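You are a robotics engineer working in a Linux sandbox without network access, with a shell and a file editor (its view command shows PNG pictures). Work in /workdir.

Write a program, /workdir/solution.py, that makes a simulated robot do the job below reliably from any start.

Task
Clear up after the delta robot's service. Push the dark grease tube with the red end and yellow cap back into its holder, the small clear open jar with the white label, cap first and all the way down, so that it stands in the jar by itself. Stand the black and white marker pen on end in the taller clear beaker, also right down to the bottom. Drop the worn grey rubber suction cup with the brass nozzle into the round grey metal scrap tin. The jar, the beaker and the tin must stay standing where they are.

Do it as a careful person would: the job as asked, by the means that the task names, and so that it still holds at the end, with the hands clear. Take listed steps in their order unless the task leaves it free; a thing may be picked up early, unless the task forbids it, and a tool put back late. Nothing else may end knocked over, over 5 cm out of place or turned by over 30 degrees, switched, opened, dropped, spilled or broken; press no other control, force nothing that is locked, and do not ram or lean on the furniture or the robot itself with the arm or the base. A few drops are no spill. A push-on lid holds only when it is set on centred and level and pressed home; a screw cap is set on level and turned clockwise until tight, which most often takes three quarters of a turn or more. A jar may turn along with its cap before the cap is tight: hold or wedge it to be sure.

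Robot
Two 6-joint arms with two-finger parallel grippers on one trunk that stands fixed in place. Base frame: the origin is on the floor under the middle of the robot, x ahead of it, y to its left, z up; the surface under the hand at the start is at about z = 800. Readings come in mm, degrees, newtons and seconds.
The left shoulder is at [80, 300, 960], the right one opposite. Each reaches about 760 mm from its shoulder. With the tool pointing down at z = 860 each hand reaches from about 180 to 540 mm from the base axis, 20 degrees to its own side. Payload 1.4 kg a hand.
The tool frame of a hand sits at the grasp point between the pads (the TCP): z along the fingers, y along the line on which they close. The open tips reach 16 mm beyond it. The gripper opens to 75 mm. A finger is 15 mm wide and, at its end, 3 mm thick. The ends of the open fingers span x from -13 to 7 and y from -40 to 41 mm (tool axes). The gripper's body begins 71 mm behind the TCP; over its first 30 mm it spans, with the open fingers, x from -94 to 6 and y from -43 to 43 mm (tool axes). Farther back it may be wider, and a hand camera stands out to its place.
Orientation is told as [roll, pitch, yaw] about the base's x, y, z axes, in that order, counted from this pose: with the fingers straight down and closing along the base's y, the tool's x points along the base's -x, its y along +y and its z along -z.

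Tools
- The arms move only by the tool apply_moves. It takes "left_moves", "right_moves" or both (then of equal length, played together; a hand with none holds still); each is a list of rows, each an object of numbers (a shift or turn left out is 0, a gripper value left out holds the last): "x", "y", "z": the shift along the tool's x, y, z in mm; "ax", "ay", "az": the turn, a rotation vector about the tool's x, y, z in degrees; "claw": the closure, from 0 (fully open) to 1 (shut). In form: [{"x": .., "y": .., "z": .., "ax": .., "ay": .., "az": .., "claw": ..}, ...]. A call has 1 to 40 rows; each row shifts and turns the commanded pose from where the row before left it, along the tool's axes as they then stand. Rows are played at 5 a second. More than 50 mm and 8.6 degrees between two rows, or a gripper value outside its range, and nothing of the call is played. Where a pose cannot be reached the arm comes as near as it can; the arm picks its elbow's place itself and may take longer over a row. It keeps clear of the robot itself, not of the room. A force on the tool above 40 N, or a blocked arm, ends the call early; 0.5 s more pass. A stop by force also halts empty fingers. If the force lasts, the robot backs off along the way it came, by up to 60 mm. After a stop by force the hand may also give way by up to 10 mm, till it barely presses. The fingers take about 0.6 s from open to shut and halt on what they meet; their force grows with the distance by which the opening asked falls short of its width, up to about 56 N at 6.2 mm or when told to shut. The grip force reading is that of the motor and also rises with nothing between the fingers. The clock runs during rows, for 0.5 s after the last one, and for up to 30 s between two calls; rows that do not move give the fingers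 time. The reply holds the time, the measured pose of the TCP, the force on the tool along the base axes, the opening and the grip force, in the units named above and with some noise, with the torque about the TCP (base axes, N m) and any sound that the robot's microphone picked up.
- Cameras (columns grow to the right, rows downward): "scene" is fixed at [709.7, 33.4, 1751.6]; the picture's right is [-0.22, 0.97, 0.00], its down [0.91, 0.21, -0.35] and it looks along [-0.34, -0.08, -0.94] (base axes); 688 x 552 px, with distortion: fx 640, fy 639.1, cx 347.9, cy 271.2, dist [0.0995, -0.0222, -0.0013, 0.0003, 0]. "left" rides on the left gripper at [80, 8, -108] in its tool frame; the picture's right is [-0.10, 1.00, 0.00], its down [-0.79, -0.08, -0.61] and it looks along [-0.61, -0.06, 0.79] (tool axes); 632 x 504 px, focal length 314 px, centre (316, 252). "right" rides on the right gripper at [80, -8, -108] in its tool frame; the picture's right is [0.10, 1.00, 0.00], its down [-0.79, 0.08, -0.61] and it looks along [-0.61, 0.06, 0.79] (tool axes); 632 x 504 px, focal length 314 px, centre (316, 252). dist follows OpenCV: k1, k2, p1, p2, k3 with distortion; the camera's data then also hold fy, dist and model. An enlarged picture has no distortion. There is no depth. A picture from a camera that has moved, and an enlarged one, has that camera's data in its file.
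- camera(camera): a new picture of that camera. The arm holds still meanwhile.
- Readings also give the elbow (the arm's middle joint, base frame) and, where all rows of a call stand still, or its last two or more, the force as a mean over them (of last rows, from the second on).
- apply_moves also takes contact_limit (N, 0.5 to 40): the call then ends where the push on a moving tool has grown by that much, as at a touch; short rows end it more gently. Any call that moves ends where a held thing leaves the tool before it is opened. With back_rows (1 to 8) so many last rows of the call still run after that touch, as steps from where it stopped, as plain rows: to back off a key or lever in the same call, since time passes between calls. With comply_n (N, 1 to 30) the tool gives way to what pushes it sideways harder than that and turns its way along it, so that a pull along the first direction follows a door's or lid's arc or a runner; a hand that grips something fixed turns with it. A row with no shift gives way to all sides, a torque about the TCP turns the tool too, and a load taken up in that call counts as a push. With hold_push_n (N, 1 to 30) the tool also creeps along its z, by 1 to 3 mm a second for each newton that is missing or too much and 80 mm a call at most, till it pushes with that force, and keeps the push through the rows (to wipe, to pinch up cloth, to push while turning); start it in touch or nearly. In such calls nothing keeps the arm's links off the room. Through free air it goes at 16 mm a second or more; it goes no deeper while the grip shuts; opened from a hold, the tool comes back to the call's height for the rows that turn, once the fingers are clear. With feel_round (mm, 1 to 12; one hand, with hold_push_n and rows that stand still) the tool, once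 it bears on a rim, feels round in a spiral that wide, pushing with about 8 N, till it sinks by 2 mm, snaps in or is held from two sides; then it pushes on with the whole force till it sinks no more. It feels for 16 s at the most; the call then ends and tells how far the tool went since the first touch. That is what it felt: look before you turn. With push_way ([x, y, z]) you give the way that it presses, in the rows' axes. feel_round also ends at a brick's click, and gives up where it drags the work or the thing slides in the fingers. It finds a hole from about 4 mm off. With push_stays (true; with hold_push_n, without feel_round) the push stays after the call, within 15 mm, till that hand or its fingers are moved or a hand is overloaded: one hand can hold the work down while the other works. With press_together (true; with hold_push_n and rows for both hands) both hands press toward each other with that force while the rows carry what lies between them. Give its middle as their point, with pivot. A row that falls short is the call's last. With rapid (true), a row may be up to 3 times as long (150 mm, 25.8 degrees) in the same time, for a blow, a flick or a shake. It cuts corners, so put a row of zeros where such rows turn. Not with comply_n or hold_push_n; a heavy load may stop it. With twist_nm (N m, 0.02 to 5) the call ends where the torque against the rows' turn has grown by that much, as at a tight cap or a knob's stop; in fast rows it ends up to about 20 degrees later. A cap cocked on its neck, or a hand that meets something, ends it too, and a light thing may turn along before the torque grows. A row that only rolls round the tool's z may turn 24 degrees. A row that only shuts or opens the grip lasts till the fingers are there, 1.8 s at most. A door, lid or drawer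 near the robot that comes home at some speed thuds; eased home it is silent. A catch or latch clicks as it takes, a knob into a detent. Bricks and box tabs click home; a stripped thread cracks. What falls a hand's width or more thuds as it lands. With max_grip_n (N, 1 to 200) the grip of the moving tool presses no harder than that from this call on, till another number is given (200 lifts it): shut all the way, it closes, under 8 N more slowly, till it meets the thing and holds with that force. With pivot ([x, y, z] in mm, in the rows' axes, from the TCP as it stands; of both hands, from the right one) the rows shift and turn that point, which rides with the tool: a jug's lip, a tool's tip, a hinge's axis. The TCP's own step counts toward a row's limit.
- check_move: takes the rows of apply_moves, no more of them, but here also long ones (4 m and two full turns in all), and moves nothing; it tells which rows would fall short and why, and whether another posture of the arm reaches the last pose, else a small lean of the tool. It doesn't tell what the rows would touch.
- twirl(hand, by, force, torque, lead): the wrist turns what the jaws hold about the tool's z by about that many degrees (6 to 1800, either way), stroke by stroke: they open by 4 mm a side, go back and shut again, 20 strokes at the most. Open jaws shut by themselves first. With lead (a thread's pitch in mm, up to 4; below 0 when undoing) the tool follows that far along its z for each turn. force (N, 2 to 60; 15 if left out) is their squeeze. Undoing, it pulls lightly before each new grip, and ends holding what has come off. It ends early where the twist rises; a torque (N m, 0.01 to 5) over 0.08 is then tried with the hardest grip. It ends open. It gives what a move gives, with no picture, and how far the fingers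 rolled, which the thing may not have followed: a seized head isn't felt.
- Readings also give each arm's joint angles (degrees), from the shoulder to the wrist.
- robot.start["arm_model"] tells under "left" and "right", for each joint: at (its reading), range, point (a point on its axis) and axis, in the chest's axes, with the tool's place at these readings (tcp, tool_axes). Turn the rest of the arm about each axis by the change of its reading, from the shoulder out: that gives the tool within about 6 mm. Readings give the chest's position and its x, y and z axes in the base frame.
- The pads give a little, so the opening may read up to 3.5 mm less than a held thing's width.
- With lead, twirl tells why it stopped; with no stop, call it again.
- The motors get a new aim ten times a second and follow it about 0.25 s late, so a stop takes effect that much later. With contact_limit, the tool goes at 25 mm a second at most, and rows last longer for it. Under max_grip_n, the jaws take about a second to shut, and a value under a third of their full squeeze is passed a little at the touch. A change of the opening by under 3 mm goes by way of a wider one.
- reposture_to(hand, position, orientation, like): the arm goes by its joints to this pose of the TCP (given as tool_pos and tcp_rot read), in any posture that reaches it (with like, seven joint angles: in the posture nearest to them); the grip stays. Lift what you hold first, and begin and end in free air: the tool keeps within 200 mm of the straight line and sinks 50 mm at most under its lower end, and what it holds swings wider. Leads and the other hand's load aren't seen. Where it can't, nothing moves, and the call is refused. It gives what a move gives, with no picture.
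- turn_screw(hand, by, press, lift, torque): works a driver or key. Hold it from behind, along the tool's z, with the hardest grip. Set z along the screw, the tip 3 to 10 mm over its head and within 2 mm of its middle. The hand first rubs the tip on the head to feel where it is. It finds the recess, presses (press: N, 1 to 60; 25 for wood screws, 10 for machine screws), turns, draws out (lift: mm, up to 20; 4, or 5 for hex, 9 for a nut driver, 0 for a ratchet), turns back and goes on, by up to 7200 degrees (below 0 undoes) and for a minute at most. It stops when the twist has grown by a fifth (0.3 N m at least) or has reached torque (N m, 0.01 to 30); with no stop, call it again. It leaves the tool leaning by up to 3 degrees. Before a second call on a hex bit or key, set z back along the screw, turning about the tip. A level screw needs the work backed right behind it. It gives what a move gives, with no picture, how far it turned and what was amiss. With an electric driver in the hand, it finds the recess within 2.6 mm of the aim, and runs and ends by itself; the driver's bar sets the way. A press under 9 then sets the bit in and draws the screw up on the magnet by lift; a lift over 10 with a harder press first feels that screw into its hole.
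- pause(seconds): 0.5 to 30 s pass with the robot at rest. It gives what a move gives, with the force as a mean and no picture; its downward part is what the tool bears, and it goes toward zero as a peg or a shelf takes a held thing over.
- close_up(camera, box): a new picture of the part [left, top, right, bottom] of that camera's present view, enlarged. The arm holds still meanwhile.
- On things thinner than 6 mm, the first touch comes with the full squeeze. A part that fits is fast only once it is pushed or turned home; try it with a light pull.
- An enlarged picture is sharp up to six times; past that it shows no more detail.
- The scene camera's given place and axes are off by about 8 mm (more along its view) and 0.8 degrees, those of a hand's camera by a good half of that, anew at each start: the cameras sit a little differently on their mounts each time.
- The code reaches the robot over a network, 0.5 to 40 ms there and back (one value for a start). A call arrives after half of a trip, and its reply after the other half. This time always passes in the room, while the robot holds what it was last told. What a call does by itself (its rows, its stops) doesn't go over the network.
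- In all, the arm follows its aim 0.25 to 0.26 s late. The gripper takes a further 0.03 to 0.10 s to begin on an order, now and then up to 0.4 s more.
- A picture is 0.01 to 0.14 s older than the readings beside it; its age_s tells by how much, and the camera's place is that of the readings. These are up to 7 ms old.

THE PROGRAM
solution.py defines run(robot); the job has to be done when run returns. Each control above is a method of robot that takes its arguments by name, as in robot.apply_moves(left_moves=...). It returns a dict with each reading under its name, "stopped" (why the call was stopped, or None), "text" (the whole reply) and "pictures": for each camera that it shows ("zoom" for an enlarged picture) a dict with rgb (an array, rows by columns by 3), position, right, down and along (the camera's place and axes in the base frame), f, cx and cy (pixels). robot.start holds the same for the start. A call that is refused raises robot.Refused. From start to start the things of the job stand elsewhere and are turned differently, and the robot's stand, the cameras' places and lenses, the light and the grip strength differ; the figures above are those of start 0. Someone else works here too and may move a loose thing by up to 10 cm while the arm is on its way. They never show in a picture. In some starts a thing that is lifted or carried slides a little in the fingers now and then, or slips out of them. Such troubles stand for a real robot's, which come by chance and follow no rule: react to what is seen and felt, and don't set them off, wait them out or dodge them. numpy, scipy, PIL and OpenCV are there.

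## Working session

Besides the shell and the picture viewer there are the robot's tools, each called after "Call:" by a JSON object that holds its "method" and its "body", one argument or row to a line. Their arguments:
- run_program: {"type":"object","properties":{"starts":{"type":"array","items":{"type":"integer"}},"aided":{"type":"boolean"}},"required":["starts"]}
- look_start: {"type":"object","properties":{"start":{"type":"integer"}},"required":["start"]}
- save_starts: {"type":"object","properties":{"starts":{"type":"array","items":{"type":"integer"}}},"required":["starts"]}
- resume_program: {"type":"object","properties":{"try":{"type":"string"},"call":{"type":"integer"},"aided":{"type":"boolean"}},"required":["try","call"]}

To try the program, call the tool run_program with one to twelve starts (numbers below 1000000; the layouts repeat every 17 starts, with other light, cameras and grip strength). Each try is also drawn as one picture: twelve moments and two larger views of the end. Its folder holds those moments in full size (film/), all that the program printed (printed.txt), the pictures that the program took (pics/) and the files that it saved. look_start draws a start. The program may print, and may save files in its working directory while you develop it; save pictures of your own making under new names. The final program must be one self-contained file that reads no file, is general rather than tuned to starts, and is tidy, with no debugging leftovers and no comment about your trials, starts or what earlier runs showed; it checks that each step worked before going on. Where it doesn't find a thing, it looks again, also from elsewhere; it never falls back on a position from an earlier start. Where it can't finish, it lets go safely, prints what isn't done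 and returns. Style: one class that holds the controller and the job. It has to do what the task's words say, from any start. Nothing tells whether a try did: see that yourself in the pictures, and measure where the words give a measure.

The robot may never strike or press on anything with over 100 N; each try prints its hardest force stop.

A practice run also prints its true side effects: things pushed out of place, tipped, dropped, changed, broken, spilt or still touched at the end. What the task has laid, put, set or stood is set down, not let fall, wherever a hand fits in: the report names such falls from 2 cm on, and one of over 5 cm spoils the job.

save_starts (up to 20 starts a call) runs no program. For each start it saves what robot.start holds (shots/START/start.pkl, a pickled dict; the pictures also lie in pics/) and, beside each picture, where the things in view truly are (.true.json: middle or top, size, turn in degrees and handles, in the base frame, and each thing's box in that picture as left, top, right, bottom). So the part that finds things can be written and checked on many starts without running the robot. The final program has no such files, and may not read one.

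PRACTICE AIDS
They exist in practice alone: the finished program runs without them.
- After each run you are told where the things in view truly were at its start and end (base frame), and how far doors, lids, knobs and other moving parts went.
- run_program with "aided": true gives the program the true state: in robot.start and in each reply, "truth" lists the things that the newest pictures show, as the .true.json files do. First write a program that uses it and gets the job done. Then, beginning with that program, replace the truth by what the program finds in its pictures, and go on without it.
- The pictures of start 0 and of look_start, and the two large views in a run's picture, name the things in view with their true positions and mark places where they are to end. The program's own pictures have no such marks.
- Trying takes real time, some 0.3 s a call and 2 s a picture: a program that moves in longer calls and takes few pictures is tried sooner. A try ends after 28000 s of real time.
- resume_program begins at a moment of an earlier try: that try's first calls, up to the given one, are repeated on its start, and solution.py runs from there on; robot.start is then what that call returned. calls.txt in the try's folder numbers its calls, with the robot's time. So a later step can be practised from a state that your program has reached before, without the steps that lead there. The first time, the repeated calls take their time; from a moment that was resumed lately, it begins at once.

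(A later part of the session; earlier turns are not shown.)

View /workdir/tmp/a.png

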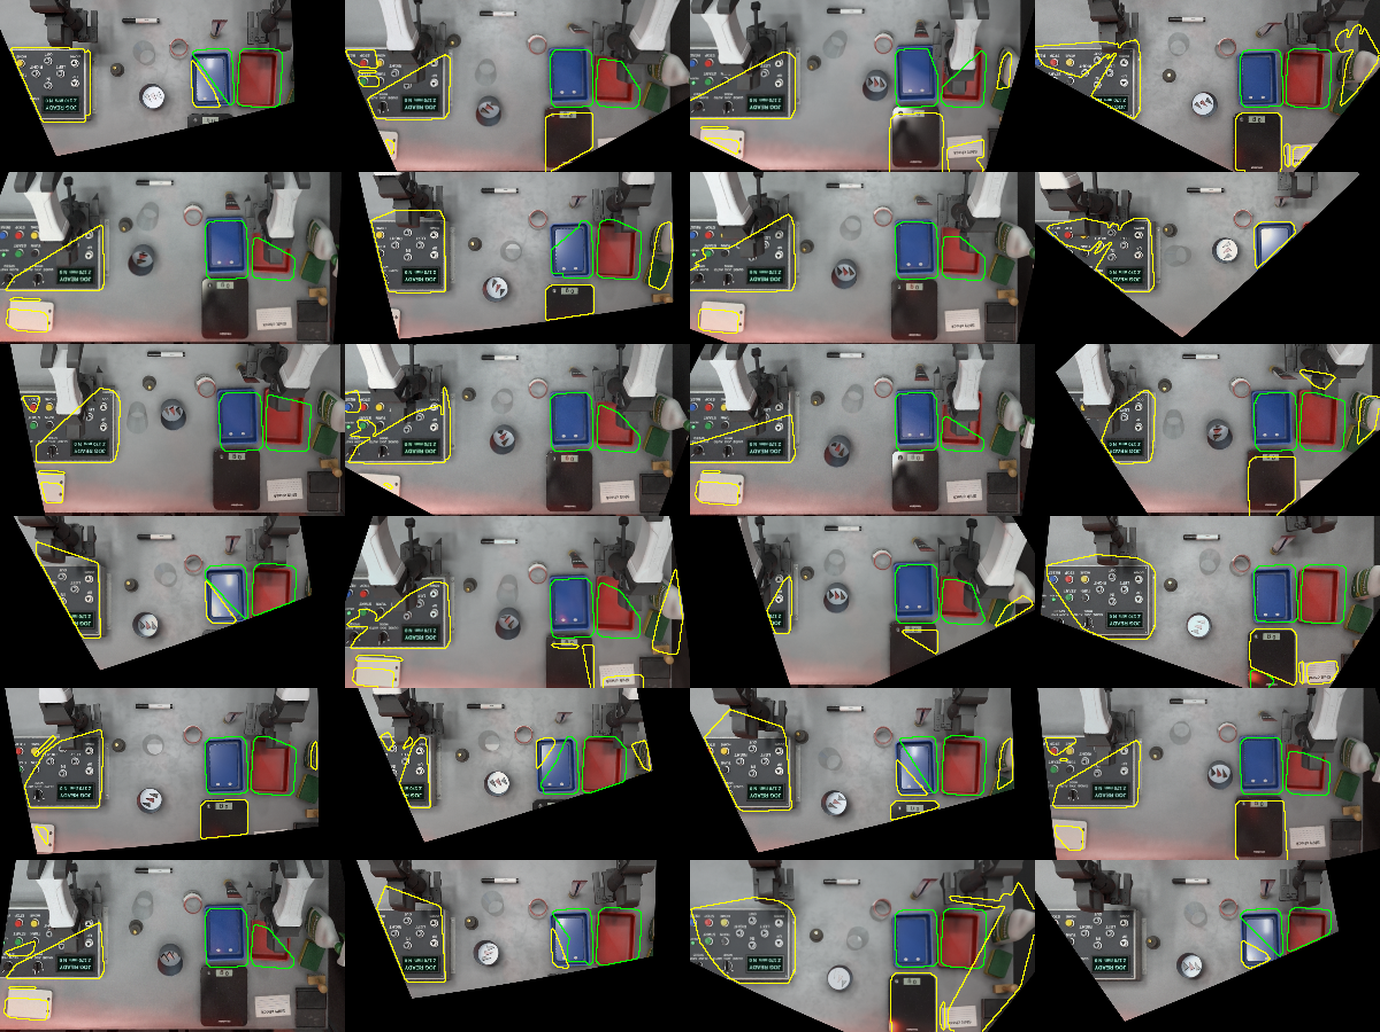

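```bash
cd /workdir && ls && wc -l src/*.py devtail.py && cat src/p1.py src/p2.py
```

```text
base.py
build.sh
dev.py
devtail.py
e1.py
e2.py
e3.py
kin.py
lib.py
mont.py
pics
runs
shots
solution.py
src
start0
t1.py
t2.py
t3.py
t4.py
t5.py
t6.py
t7.py
t8.py
t8b.py
t9.py
tc.py
tf.py
tg.py
tk.py
tmp
tp.py
vis.py
  218 src/p1.py
  287 src/p2.py
   86 src/p3.py
  365 src/p4.py
  332 src/p5.py
   82 devtail.py
 1370 total
"""Stands the grease tube in its jar and the marker pen in the beaker, and drops the suction cup into the scrap tin.

Things are found by matching the edges of their shapes in the pictures. One Kalman filter holds their poses together with
the errors of the cameras and the arms. Grasps, set-down poses and paths are chosen by reach and clearance.
Lengths are in mm, angles in degrees, poses are 4 x 4 matrices.
"""
from functools import lru_cache
from types import SimpleNamespace as Record

import cv2
import numpy as np
from scipy.spatial.transform import Rotation

TABLE = 800.0
WORKSPACE = ((270, 830), (-400, 400))
HANDS = {"left": 1, "right": -1}
HOLDERS = {"tube": "jar", "pen": "beaker", "cup": "tin"}
FLOOR = 4.0
FULL_GAP = 75.0
UP = np.array([0.0, 0.0, 1.0])
DOWNWARD = np.diag([-1.0, 1.0, -1.0])

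# Solids round their own z: (z, half width, half thickness, paint from here on).
SHAPES = {
    "tube": [(0, 14.1, 14.1, "yellow"), (19, 14.1, 14.1, "print"), (20, 15.3, 15.3, "print"), (60, 17, 14, "print"),
             (100, 21, 7.5, "print"), (125, 22.6, 3.7, "red"), (150, 24, 0.8, "red")],
    "pen": [(0, 7.1, 7.1, "black"), (3, 9, 9, "black"), (48.7, 8.8, 8.8, "white"), (48.8, 8.4, 8.4, "white"),
            (127.2, 8.2, 8.2, "black"), (135, 8, 8, "black")],
    "cup": [(0, 26, 26, "grey"), (1, 26, 26, "grey"), (9, 15, 15, "grey"), (15.3, 20, 20, "grey"), (22, 15, 15, "grey"),
            (27.2, 19.5, 19.5, "grey"), (34, 11, 11, "grey"), (36.5, 11, 11, "grey"), (36.6, 6.1, 6.1, "yellow"),
            (46, 5.8, 5.8, "yellow")],
    "jar": [(0, 33, 33, "glass"), (8, 36, 36, "glass"), (42, 36, 36, "glass"), (54, 27.5, 27.5, "glass"),
            (68, 27.5, 27.5, "glass")],
    "beaker": [(0, 30.7, 30.7, "glass"), (99.5, 38, 38, "glass")],
    "tin": [(0, 44.1, 44.1, "grey"), (60, 44.4, 44.4, "grey")],
}
# The jar's red ring (radius, height), and how high the wall of each holder hides what is behind it.
JAR_RING = (29.1, 52.5)
OPAQUE_WALL = {"jar": 50, "beaker": 0, "tin": 60}
# The outline of a finger as its own camera sees it: x, y beyond the pad, z in the tool frame.
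FINGER = np.array([[8.5, 21.9, -52.2], [7.9, 12.9, -29.0], [7.2, 7.0, -13.0], [6.9, 2.4, 14.5], [5.9, 0.0, 14.7],
                   [-4.0, -0.2, 14.0], [-16.7, -0.4, -1.4], [-31.7, 0.7, -17.8]])
# What an edge is looked for in: darkness, redness, yellowness, a step of either sign, a red line.
DARK, RED, YELLOW, EITHER, LINE = range(5)
FAINT = (0.12, 0.05, 0.05, 0.1, 0.1)
MIX = np.array([[-1 / 3, -1 / 3, -1 / 3], [1, -1, 0], [0.3, 0.7, -1]], np.float32)


# Poses

def unit(v):
    return v / (np.linalg.norm(v, axis=-1, keepdims=True) + 1e-12)


def frame(turn=np.eye(3), place=(0, 0, 0)):
    pose = np.zeros(np.broadcast_shapes(np.shape(turn)[:-2], np.shape(place)[:-1]) + (4, 4))
    pose[..., :3, :3], pose[..., :3, 3], pose[..., 3, 3] = turn, place, 1
    return pose


def turned(vectors):
    """The poses that turn by these rotation vectors."""
    matrices = Rotation.from_rotvec(np.reshape(vectors, (-1, 3)), degrees=True).as_matrix()
    return frame(matrices.reshape(np.shape(vectors)[:-1] + (3, 3)))


def about(axis, degrees):
    return turned(np.multiply.outer(degrees, np.eye(3)["xyz".index(axis)]))


def shifted(vectors):
    return frame(place=vectors)


def twist(v):
    """The pose of a shift and a rotation vector."""
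    return shifted(v[..., :3]) @ turned(v[..., 3:])


def untwist(pose):
    turn = Rotation.from_matrix(pose[..., :3, :3].reshape(-1, 3, 3)).as_rotvec(degrees=True)
    return np.concatenate([pose[..., :3, 3], turn.reshape(pose.shape[:-2] + (3,))], -1)


def inv(pose):
    return np.linalg.inv(pose)


def apply(pose, points):
    points = np.asarray(points, float)
    if points.ndim == 1:
        return pose[..., :3, :3] @ points + pose[..., :3, 3]
    return points @ np.swapaxes(pose[..., :3, :3], -1, -2) + pose[..., None, :3, 3]


def around(point, motion):
    """The motion, made about a point instead of the origin."""
    return shifted(point) @ motion @ shifted(-point)


def pointing(heading, pitch):
    """The tool with its fingers closing level, leaning by pitch from straight down towards heading."""
    return about("z", heading) @ about("y", -np.asarray(pitch, float)) @ frame(DOWNWARD)


def between(start, end, shares):
    """Poses on the straight way from start to end."""
    return start @ twist(np.multiply.outer(shares, untwist(inv(start) @ end)))


def bearing(v):
    return np.degrees(np.arctan2(v[1], v[0]))


def apart(a, b):
    """The distance and the angle between poses."""
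    step = untwist(inv(a) @ b)
    return np.linalg.norm(step[..., :3], axis=-1), np.linalg.norm(step[..., 3:], axis=-1)


# Shapes

@lru_cache
def profile(name):
    return np.array([row[:3] for row in SHAPES[name]], float).T


def length(name):
    return SHAPES[name][-1][0]


def middle(name):
    return UP * (length(name) / 2 if name in SHAPES else -10)


def extent(name):
    z, wide, _ = profile(name)
    return np.hypot(z - z[-1] / 2, wide).max()


def circle(z, wide, thick, count):
    """Points on an ellipse round z and their tangents."""
    a = np.arange(count) * 2 * np.pi / count
    return (np.c_[wide * np.cos(a), thick * np.sin(a), np.full(count, z)],
            unit(np.c_[-wide * np.sin(a), thick * np.cos(a), np.zeros(count)]))


def march(name, eye, points, step):
    """Walks through a shape along the rays from eye: distance, height and radius as a share of the shape's."""
    z, wide, thick = profile(name)
    rays = unit(points - eye)
    far = ((middle(name) - eye) * rays).sum(1)[:, None] + np.arange(-extent(name), extent(name), step)
    x, y, h = (eye[i] + rays[:, i, None] * far for i in range(3))
    radius = np.hypot(x / np.interp(h, z, wide), y / np.interp(h, z, thick))
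    return far, h, np.where((h >= 0) & (h <= z[-1]), radius, np.inf)


def paint_seen(name, eye, points):
    """The row of SHAPES that the rays from eye through the points meet first, or -1."""
    _, h, radius = march(name, eye, points, 0.8)
    first = h[np.arange(len(h)), (radius <= 1).argmax(1)]
    return np.where(radius.min(1) <= 1, np.searchsorted(profile(name)[0], first, "right") - 1, -1)


def hides(name, eye, points):
    """Which of the points a thing hides from eye, all in its own axes."""
    far, h, radius = march(name, eye, points, 2.0)
    solid = (radius <= 1) & (far < np.linalg.norm(points - eye, axis=1)[:, None] - 2)
    if name in OPAQUE_WALL:
        solid &= (radius > 0.93) & (h < OPAQUE_WALL[name])
    return solid.any(1)


def distance_to(name, points):
    """How far points, given in a thing's axes, are from it; a holder counts as its wall."""
    z, wide, thick = profile(name)
    x, y, h = np.abs(points[..., 0]), points[..., 1], points[..., 2]
    nearest = np.inf
    for offset in (-12, 0, 12) if name in ("cup", "jar") else (0,):
        level = np.clip(h + offset, 0, z[-1])
        radius = np.interp(level, z, thick)
        beside = np.hypot(np.maximum(x - np.interp(level, z, wide - thick), 0), y) - radius
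        nearest = np.minimum(nearest, np.hypot(beside if name in OPAQUE_WALL else np.maximum(beside, 0), h - level))
    return nearest


def filling(name):
    """Balls (x, y, z, radius) that roughly fill a thing."""
    z, wide, thick = profile(name)
    heights = np.linspace(10, z[-1] - 8, int(z[-1] / 14))
    radii = np.maximum(np.interp(heights, z, thick), 19 if name == "cup" else 6)
    sides = np.maximum(np.interp(heights, z, wide) - radii, 0)
    return np.unique(np.concatenate([np.c_[way * sides, 0 * sides, heights, radii] for way in (1, -1)]) + 0.0, axis=0)


def lowest(name, pose):
    """The height of a thing's lowest point."""
    rings = np.concatenate([circle(*row, 16)[0] for row in profile(name).T])
    return apply(pose, rings)[..., 2].min(-1)


def resting(name):
    """The poses in which a thing may rest on the table, with its middle over the origin."""
    standing, lying = np.eye(4)[None], about("z", np.arange(0, 360, 6 if name == "pen" else 10))
    poses = {"tube": [about("z", np.arange(0, 180, 20)), lying @ about("x", 90)],
             "pen": [lying @ about("x", 90), np.stack([np.eye(4), about("x", 180)])],
             "cup": [standing, lying[::2] @ about("x", 103)]}.get(name, [standing])
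    poses = [group @ shifted(-middle(name)) for group in poses]
    return [shifted(np.outer(TABLE - lowest(name, group), UP)) @ group for group in poses]


def settled(name, pose):
    """The pose put down on the table, and upright if it nearly is."""
    if abs(pose[2, 2]) > 0.95:
        pose = shifted(pose[:3, 3]) @ about("z", bearing(pose[:3, 0])) @ about("x", 0 if pose[2, 2] > 0 else 180)
    return shifted(UP * (TABLE - lowest(name, pose))) @ pose


# Edges

def edge_kind(a, b):
    """How the edge between two paints shows: its kind, and +1 or -1 for the side that has more of it."""
    order = (("yellow", YELLOW), ("red", RED), ("black", DARK), ("grey", DARK), ("glass", DARK), ("print", EITHER))
    for paint, kind in order:
        if a != b and paint in (a, b) and {a, b} != {"red", "print"}:
            return kind, 1 if a == paint else -1
    return (EITHER, 1) if {a, b} == {"white", None} else (-1, 0)


def edges_of(name, points, across, kinds):
    weights = np.bincount(kinds)[kinds] ** -0.5 * np.where(kinds == EITHER, 0.7, 1)
    return Record(points=points, across=across, kinds=kinds, weights=weights / weights.sum(),
                  floor=0.2 if name == "beaker" else 1)


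@lru_cache(8192)
def outline(name, eye):
    """The edges of a thing as seen from eye, in its own axes."""
    eye = np.array(eye)
    if name == "fingers":
        lines = [(FINGER + [0, FULL_GAP / 2, 0]) * [1, side, 1] for side in (1, -1)]
        lines = np.stack([lines[0], lines[1][::-1]])
        along = np.repeat(np.diff(lines, axis=1).reshape(-1, 3), 4, 0)
        points = np.repeat(lines[:, :-1].reshape(-1, 3), 4, 0) + along * (np.arange(len(along))[:, None] % 4 + 0.5) / 4
        return edges_of(name, points, unit(np.cross(along, points - eye)), np.full(len(points), DARK))
    if name == "jar":
        points, tangents = circle(JAR_RING[1], JAR_RING[0], JAR_RING[0], 60)
        return edges_of(name, points, unit(np.cross(tangents, points - eye)), np.full(60, LINE))
    z, wide, thick = profile(name)
    parts = [circle(*row, int(12 + row[1] * 1.2)) for row in zip(z, wide, thick)]
    for i in np.flatnonzero(np.diff(z) > 3):
        low, tangents = circle(z[i], wide[i], thick[i], 180)
        along = circle(z[i + 1], wide[i + 1], thick[i + 1], 180)[0] - low
        count = int(np.ceil((z[i + 1] - z[i]) / 6))
        for share in (np.arange(count) + 0.5) / count:
            points = low + share * along
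            facing = (np.cross(tangents, along) * (eye - points)).sum(1) > 0
            limb = facing != np.roll(facing, 1)
            parts.append((points[limb], unit(along[limb])))
    points, tangents = (np.concatenate(part) for part in zip(*parts))
    across = unit(np.cross(tangents, points - eye))
    paints = [row[3] for row in SHAPES[name]] + [None]
    sides = [paint_seen(name, eye, points + way * across) for way in (0.7, -0.7)]
    kinds, signs = np.array([edge_kind(paints[a], paints[b]) for a, b in zip(*sides)]).T
    if name in OPAQUE_WALL:
        rim = (points[:, 2] == z[-1]) & (kinds < 0)
        kinds[rim], signs[rim] = EITHER, 1
    spots = np.round(unit(points - eye) * np.linalg.norm(eye - middle(name)) / 2)
    keep = np.flatnonzero(kinds >= 0)
    keep = keep[np.unique(np.c_[spots, kinds][keep], axis=0, return_index=True)[1]]
    return edges_of(name, points[keep], (across * signs[:, None])[keep], kinds[keep])


def edges_seen(name, pose, rounding, others=()):
    """The outline of a thing at a pose in the camera's axes; what other things (name, pose) hide gets no weight."""
    eye = inv(pose)[:3, 3] - middle(name)
    step = 2 ** np.round(np.log2(np.linalg.norm(eye) * rounding))
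    edges = outline(name, tuple(np.round(eye / step) * step + middle(name)))
    weights = edges.weights.copy()
    for other, place in others:
        weights[hides(other, inv(place)[:3, 3], apply(inv(place) @ pose, edges.points))] = 0
    return Record(**{**vars(edges), "weights": weights})


# Pictures

def make_view(picture):
    """A picture, scaled so that plain light surfaces read 1, with its camera and a mask of what is free to see."""
    rgb = picture["rgb"].astype(np.float32)
    sample = rgb[::4, ::4].reshape(-1, 3)
    tint = np.log(sample[:, ::2] + 8) - np.log(sample[:, 1:2] + 8)
    plain = sample[(np.abs(tint).max(1) < 0.25) & (sample[:, 1] > np.percentile(sample[:, 1], 55))]
    rgb /= np.median(plain, axis=0) if len(plain) > 50 else rgb.mean() + 1
    free = np.zeros(rgb.shape[:2], np.uint8)
    free[3:-3, 3:-3] = 1
    axes = Rotation.from_matrix(np.c_[picture["right"], picture["down"], picture["along"]]).as_matrix()
    return Record(rgb=rgb, free=free, given=frame(axes, picture["position"]), f=picture["f"], cx=picture["cx"],
                  fy=picture.get("fy", picture["f"]), cy=picture["cy"], dist=picture.get("dist", np.zeros(5)))


def pixels(view, points):
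    """Where points, given in the camera's axes, lie in its picture."""
    depth = np.maximum(points[..., 2], 1e-3)
    x, y = points[..., 0] / depth, points[..., 1] / depth
    k1, k2, p1, p2, k3 = view.dist
    r = np.minimum(x * x + y * y, 2.0)
    gain = 1 + r * (k1 + r * (k2 + r * k3))
    x, y = x * gain + 2 * p1 * x * y + p2 * (r + 2 * x * x), y * gain + p1 * (r + 2 * y * y) + 2 * p2 * x * y
    return np.clip(np.stack([view.f * x + view.cx - 0.5, view.fy * y + view.cy - 0.5], -1), -9000, 9000)


def cover(view, balls, margin):
    """Marks what the hull of these balls, given in the camera's axes, hides."""
    ways = unit(np.array(np.meshgrid(*[(-1, 0, 1)] * 3)).reshape(3, -1).T)
    points = (balls[:, None, :3] + (balls[:, None, 3:] + margin) * ways).reshape(-1, 3)
    points = points[points[:, 2] > 10]
    if len(points):
        cv2.fillConvexPoly(view.free, cv2.convexHull(pixels(view, points).astype(np.int32)), 0)


def facing_sheet(centre):
    """A sheet through a point in the camera's axes, square to the line of sight."""
    z = unit(centre)
    x = unit(np.cross([0, 1, 0], z))
    return frame(np.c_[x, np.cross(z, x), z], centre)


def cut_out(view, sheet, half, grain):
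    """The picture laid on a square sheet (a pose in the camera's axes), grain mm to a pixel, with its slopes."""
    size = int(half / grain)
    ticks = np.arange(-size, size + 1) * grain
    x, y = np.meshgrid(ticks, ticks)
    where = pixels(view, apply(sheet, np.stack([x, y, 0 * x], -1))).astype(np.float32)
    dense = np.clip(np.linalg.norm(where[size, size + 1] - where[size, size]), 0.1, 10)
    source = cv2.GaussianBlur(view.rgb, (0, 0), 0.45 * dense) if dense > 1.3 else view.rgb
    blur = max(1.0, 1.0 / dense)
    rgb = cv2.remap(source, where, None, cv2.INTER_CUBIC, borderMode=cv2.BORDER_REPLICATE)
    rgb = cv2.GaussianBlur(rgb, (0, 0), blur * 0.8)
    level = cv2.GaussianBlur(rgb.mean(2), (0, 0), 6 * blur) + 0.15
    mixed = rgb @ MIX.T
    dx, dy = (cv2.Sobel(mixed, cv2.CV_32F, *order) * (blur * 0.4) / level[..., None] for order in ((1, 0), (0, 1)))
    width = max(blur * 0.7, 1.0 / grain)
    red = cv2.GaussianBlur(mixed[..., RED], (0, 0), width)
    bends = [cv2.Sobel(red, cv2.CV_32F, *order) * (width ** 2 * -1.5) / level for order in ((2, 0), (1, 1), (0, 2))]
    return Record(rgb=rgb, free=cv2.remap(view.free, where, None, cv2.INTER_NEAREST), dx=dx, dy=dy, bends=bends,
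                  sheet=sheet, grain=grain, size=size, blur=blur, maps={})


def on_sheet(sheet, points):
    """Where points, given in the camera's axes, appear on a sheet."""
    back = inv(sheet)
    eye = back[:3, 3]
    rays = apply(back, points) - eye
    return eye[:2] - rays[..., :2] * eye[2] / rays[..., 2:]


def drawn(patch, pose, edges):
    """The places and the normals of edges in a patch."""
    points, across = apply(pose, edges.points), edges.across @ pose[:3, :3].T
    spots, ahead, aside = on_sheet(patch.sheet, np.stack([points, points + np.cross(unit(points), across), points + across]))
    normals = unit(ahead - spots)[:, ::-1] * [1, -1]
    return spots / patch.grain + patch.size, normals * np.sign((normals * (aside - spots)).sum(1))[:, None]


def response(patch, kind, nx, ny, floor, pick=lambda image: image):
    """How strong an edge of this kind and normal is, and how well it fits, from 0 to 1."""
    if kind == LINE:
        xx, xy, yy = (pick(image) for image in patch.bends)
        strength = xx * nx * nx + 2 * xy * nx * ny + yy * ny * ny
        total = np.abs(xx + yy) + np.abs(xx + yy - strength)
    else:
        dx, dy = (pick(image[..., kind % EITHER]) for image in (patch.dx, patch.dy))
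        strength, total = dx * nx + dy * ny, np.hypot(dx, dy)
        strength = np.abs(strength) if kind == EITHER else strength
    return strength, np.clip(strength / (total + 1e-6), 0, 1) ** 4 * total ** 2 / (total ** 2 + (floor * FAINT[kind]) ** 2)


def slide(patch, pose, edges, reach):
    """Slides edges over a patch by up to reach; gives the best score and its shift along the sheet."""
    spots, normals = drawn(patch, pose, edges)
    ways = np.round(np.arctan2(normals[:, 1], normals[:, 0]) / (np.pi / 8)).astype(int) % 16
    reach = int(reach / patch.grain)
    total = np.zeros((2 * reach + 1, 2 * reach + 1), np.float32)
    inside = (np.abs(spots - patch.size).max(1) < patch.size - reach) & (edges.weights > 0)
    rows = np.c_[np.round(spots), ways, edges.kinds][inside].astype(int).tolist()
    for (x, y, way, kind), weight in zip(rows, edges.weights[inside].tolist()):
        key = kind, way, edges.floor
        if key not in patch.maps:
            fit = response(patch, kind, float(np.cos(way * np.pi / 8)), float(np.sin(way * np.pi / 8)), edges.floor)[1]
            patch.maps[key] = np.where(patch.free > 0, cv2.dilate(fit, np.ones((2, 2))), 0.25).astype(np.float32)
        total += weight * patch.maps[key][y - reach:y + reach + 1, x - reach:x + reach + 1]
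    y, x = np.unravel_index(total.argmax(), total.shape)
    return total[y, x] + 0.25 * edges.weights[~inside].sum(), np.array([x - reach, y - reach, 0]) * patch.grain


def trace(patch, pose, edges, reach):
    """Looks for each edge within reach; gives the planes through the camera that hold it, its fit and its weight."""
    spots, normals = drawn(patch, pose, edges)
    reach = max(reach / patch.grain, 1.5 * patch.blur)
    steps = np.linspace(-reach, reach, 2 * int(reach * 2) + 1)
    where = (spots[:, None] + steps[:, None] * normals[:, None]).astype(np.float32)
    strength, fit = np.zeros((2,) + where.shape[:2])
    for kind in set(edges.kinds):
        own = edges.kinds == kind
        strength[own], fit[own] = response(patch, kind, normals[own, :1], normals[own, 1:], edges.floor,
                                           lambda image: cv2.remap(image, where[own], None, cv2.INTER_LINEAR))
    free = cv2.remap(patch.free, where, None, cv2.INTER_NEAREST)[:, len(steps) // 2]
    left, centre, right = strength[:, :-2], strength[:, 1:-1], strength[:, 2:]
    peaks = ((centre >= left) & (centre > right)) * fit[:, 1:-1]
    best = (peaks * np.sqrt(np.abs(centre)) / (1 + (steps[1:-1] / reach) ** 2)).argmax(1)
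    left, centre, right, peaks = (a[np.arange(len(best)), best] for a in (left, centre, right, peaks))
    fraction = np.clip(0.5 * (right - left) / (2 * centre - left - right + 1e-9), -1, 1)
    found = spots + (steps[best + 1] + (steps[1] - steps[0]) * fraction)[:, None] * normals
    ends = [apply(patch.sheet, np.c_[(p - patch.size) * patch.grain, np.zeros(len(p))])
            for p in (found, found + normals[:, ::-1] * [1, -1])]
    return unit(np.cross(*ends)), peaks, edges.weights * free


def sight_doubt(name, pose):
    """The covariance of a thing's apparent distance from a camera, which its size tells only roughly."""
    sight = np.r_[0.02 * (inv(pose)[:3, 3] - middle(name)), 0, 0, 0]
    return np.outer(sight, sight)


def match(view, name, expected, doubt, others=()):
    """Fits a thing near its expected pose in the camera's axes, within doubt (a covariance about its middle).

    Gives the pose, how firmly the edges hold it and which way they pull, the share of them in sight and their score.
    """
    centre = middle(name)
    spot = apply(expected, centre)
    if spot[2] < 30 or np.abs(pixels(view, spot) / view.free.shape[::-1] - 0.5).max() > 0.75:
        return Record(seen=0, score=0)
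    sheet = facing_sheet(spot)
    aside = sheet[:3, :2].T @ expected[:3, :3]
    edges = edges_seen(name, expected, 0.05, others)
    spots = on_sheet(sheet, apply(expected, edges.points))
    size = min(np.abs(spots).max() * 1.15 + 10, 180)
    reach = min(3 * np.sqrt(np.linalg.eigvalsh(aside @ doubt[:3, :3] @ aside.T).max()) + 3, 110)
    patch = cut_out(view, sheet, size + reach, 1.5)
    firmness = np.linalg.inv(doubt)

    def posed(change):
        return expected @ around(centre, twist(change))

    draws = np.random.default_rng(0).standard_normal((12, 6)) @ np.linalg.cholesky(doubt).T
    draws[:, :3] -= draws[:, :3] @ aside.T @ aside
    smear = np.percentile(np.abs(on_sheet(sheet, apply(posed(draws), edges.points)) - spots), 90)
    change, scale = np.zeros(6), 1.0
    while True:
        tried = []
        for guess in change + scale * np.r_[np.zeros((1, 6)), draws, -draws][:25 if smear * scale > 1.5 else 1]:
            pose = posed(guess)
            score, shift = slide(patch, pose, edges if smear < 8 else edges_seen(name, pose, 0.15, others), reach)
            guess[:3] += shift[:2] @ aside * np.linalg.norm(apply(pose, centre)) / np.linalg.norm(spot)
            tried.append((score - 0.002 * min(guess @ firmness @ guess, 50), guess))
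        change, scale, reach = max(tried, key=lambda entry: entry[0])[1], scale * 0.45, min(reach, 4 + smear * scale)
        if smear * scale < 1.5:
            break

    pose = posed(change)
    noise = max(0.5, 0.6 * np.linalg.norm(spot) / view.f)
    patch = cut_out(view, facing_sheet(apply(pose, centre)), size, 0.6)
    for reach in (3, 2, 1.5, 1.2):
        edges = edges_seen(name, pose, 0.02, others)
        planes, fit, weights = trace(patch, pose, edges, reach)
        for _ in range(3):
            misses, normals = (apply(pose, edges.points) * planes).sum(1), planes @ pose[:3, :3]
            slopes = np.c_[normals, np.radians(np.cross(edges.points - centre, normals))]
            trust = 12 * weights * fit ** 2 / (noise ** 2 + (misses / reach * 1.5) ** 2)
            held_by, pull = slopes.T * trust @ slopes, -slopes.T @ (trust * misses)
            change = untwist(around(-centre, inv(expected) @ pose))
            step = np.linalg.solve(held_by + firmness, pull - firmness @ change)
            pose = pose @ around(centre, twist(step))
    score = (weights * fit / (1 + (misses / (2 * noise)) ** 4)).sum() / (weights.sum() + 0.03)
    return Record(pose=pose, firmness=held_by, pull=pull - held_by @ step, seen=weights.sum(), score=score)


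def sweep(view, camera, name, poses):
    """Tries a thing in these resting poses all over the workspace; gives the best places, best first."""
    (near, far), (right, left) = WORKSPACE
    height = poses[0, 2, 3] + poses[0, 2, 2] * length(name) / 2
    sheet = inv(camera) @ shifted([(near + far) / 2, (right + left) / 2, height])
    patch = cut_out(view, sheet, (left - right) / 2 + 200, 2.0)
    relief = np.abs(apply(poses[0], outline(name, (300, 300, 900)).points)[:, 2] - height).max()
    reach = np.clip(3 * (camera[2, 3] - height) / (relief + 1), 15, 100)
    found = []
    for x in np.arange(near + reach, far + reach, 2 * reach):
        for y in np.arange(right + reach, left + reach, 2 * reach):
            cell = np.round(on_sheet(sheet, apply(inv(camera), [x, y, height])) / patch.grain).astype(int) + patch.size
            span = int(reach / patch.grain)
            if patch.free[cell[1] - span:cell[1] + span, cell[0] - span:cell[0] + span].any():
                for pose in inv(camera) @ shifted([x, y, 0]) @ poses:
                    score, shift = slide(patch, pose, edges_seen(name, pose, 0.15), reach + 2)
                    found.append((score, shifted(shift) @ camera @ pose))
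    places = []
    for _, pose in sorted(found, key=lambda entry: -entry[0]):
        spot = apply(pose, middle(name))
        if sum(np.linalg.norm(spot - apply(other, middle(name))) < 25 for other in places) < min(len(poses), 2):
            places.append(pose)
            if len(places) == 5:
                break
    return places
```

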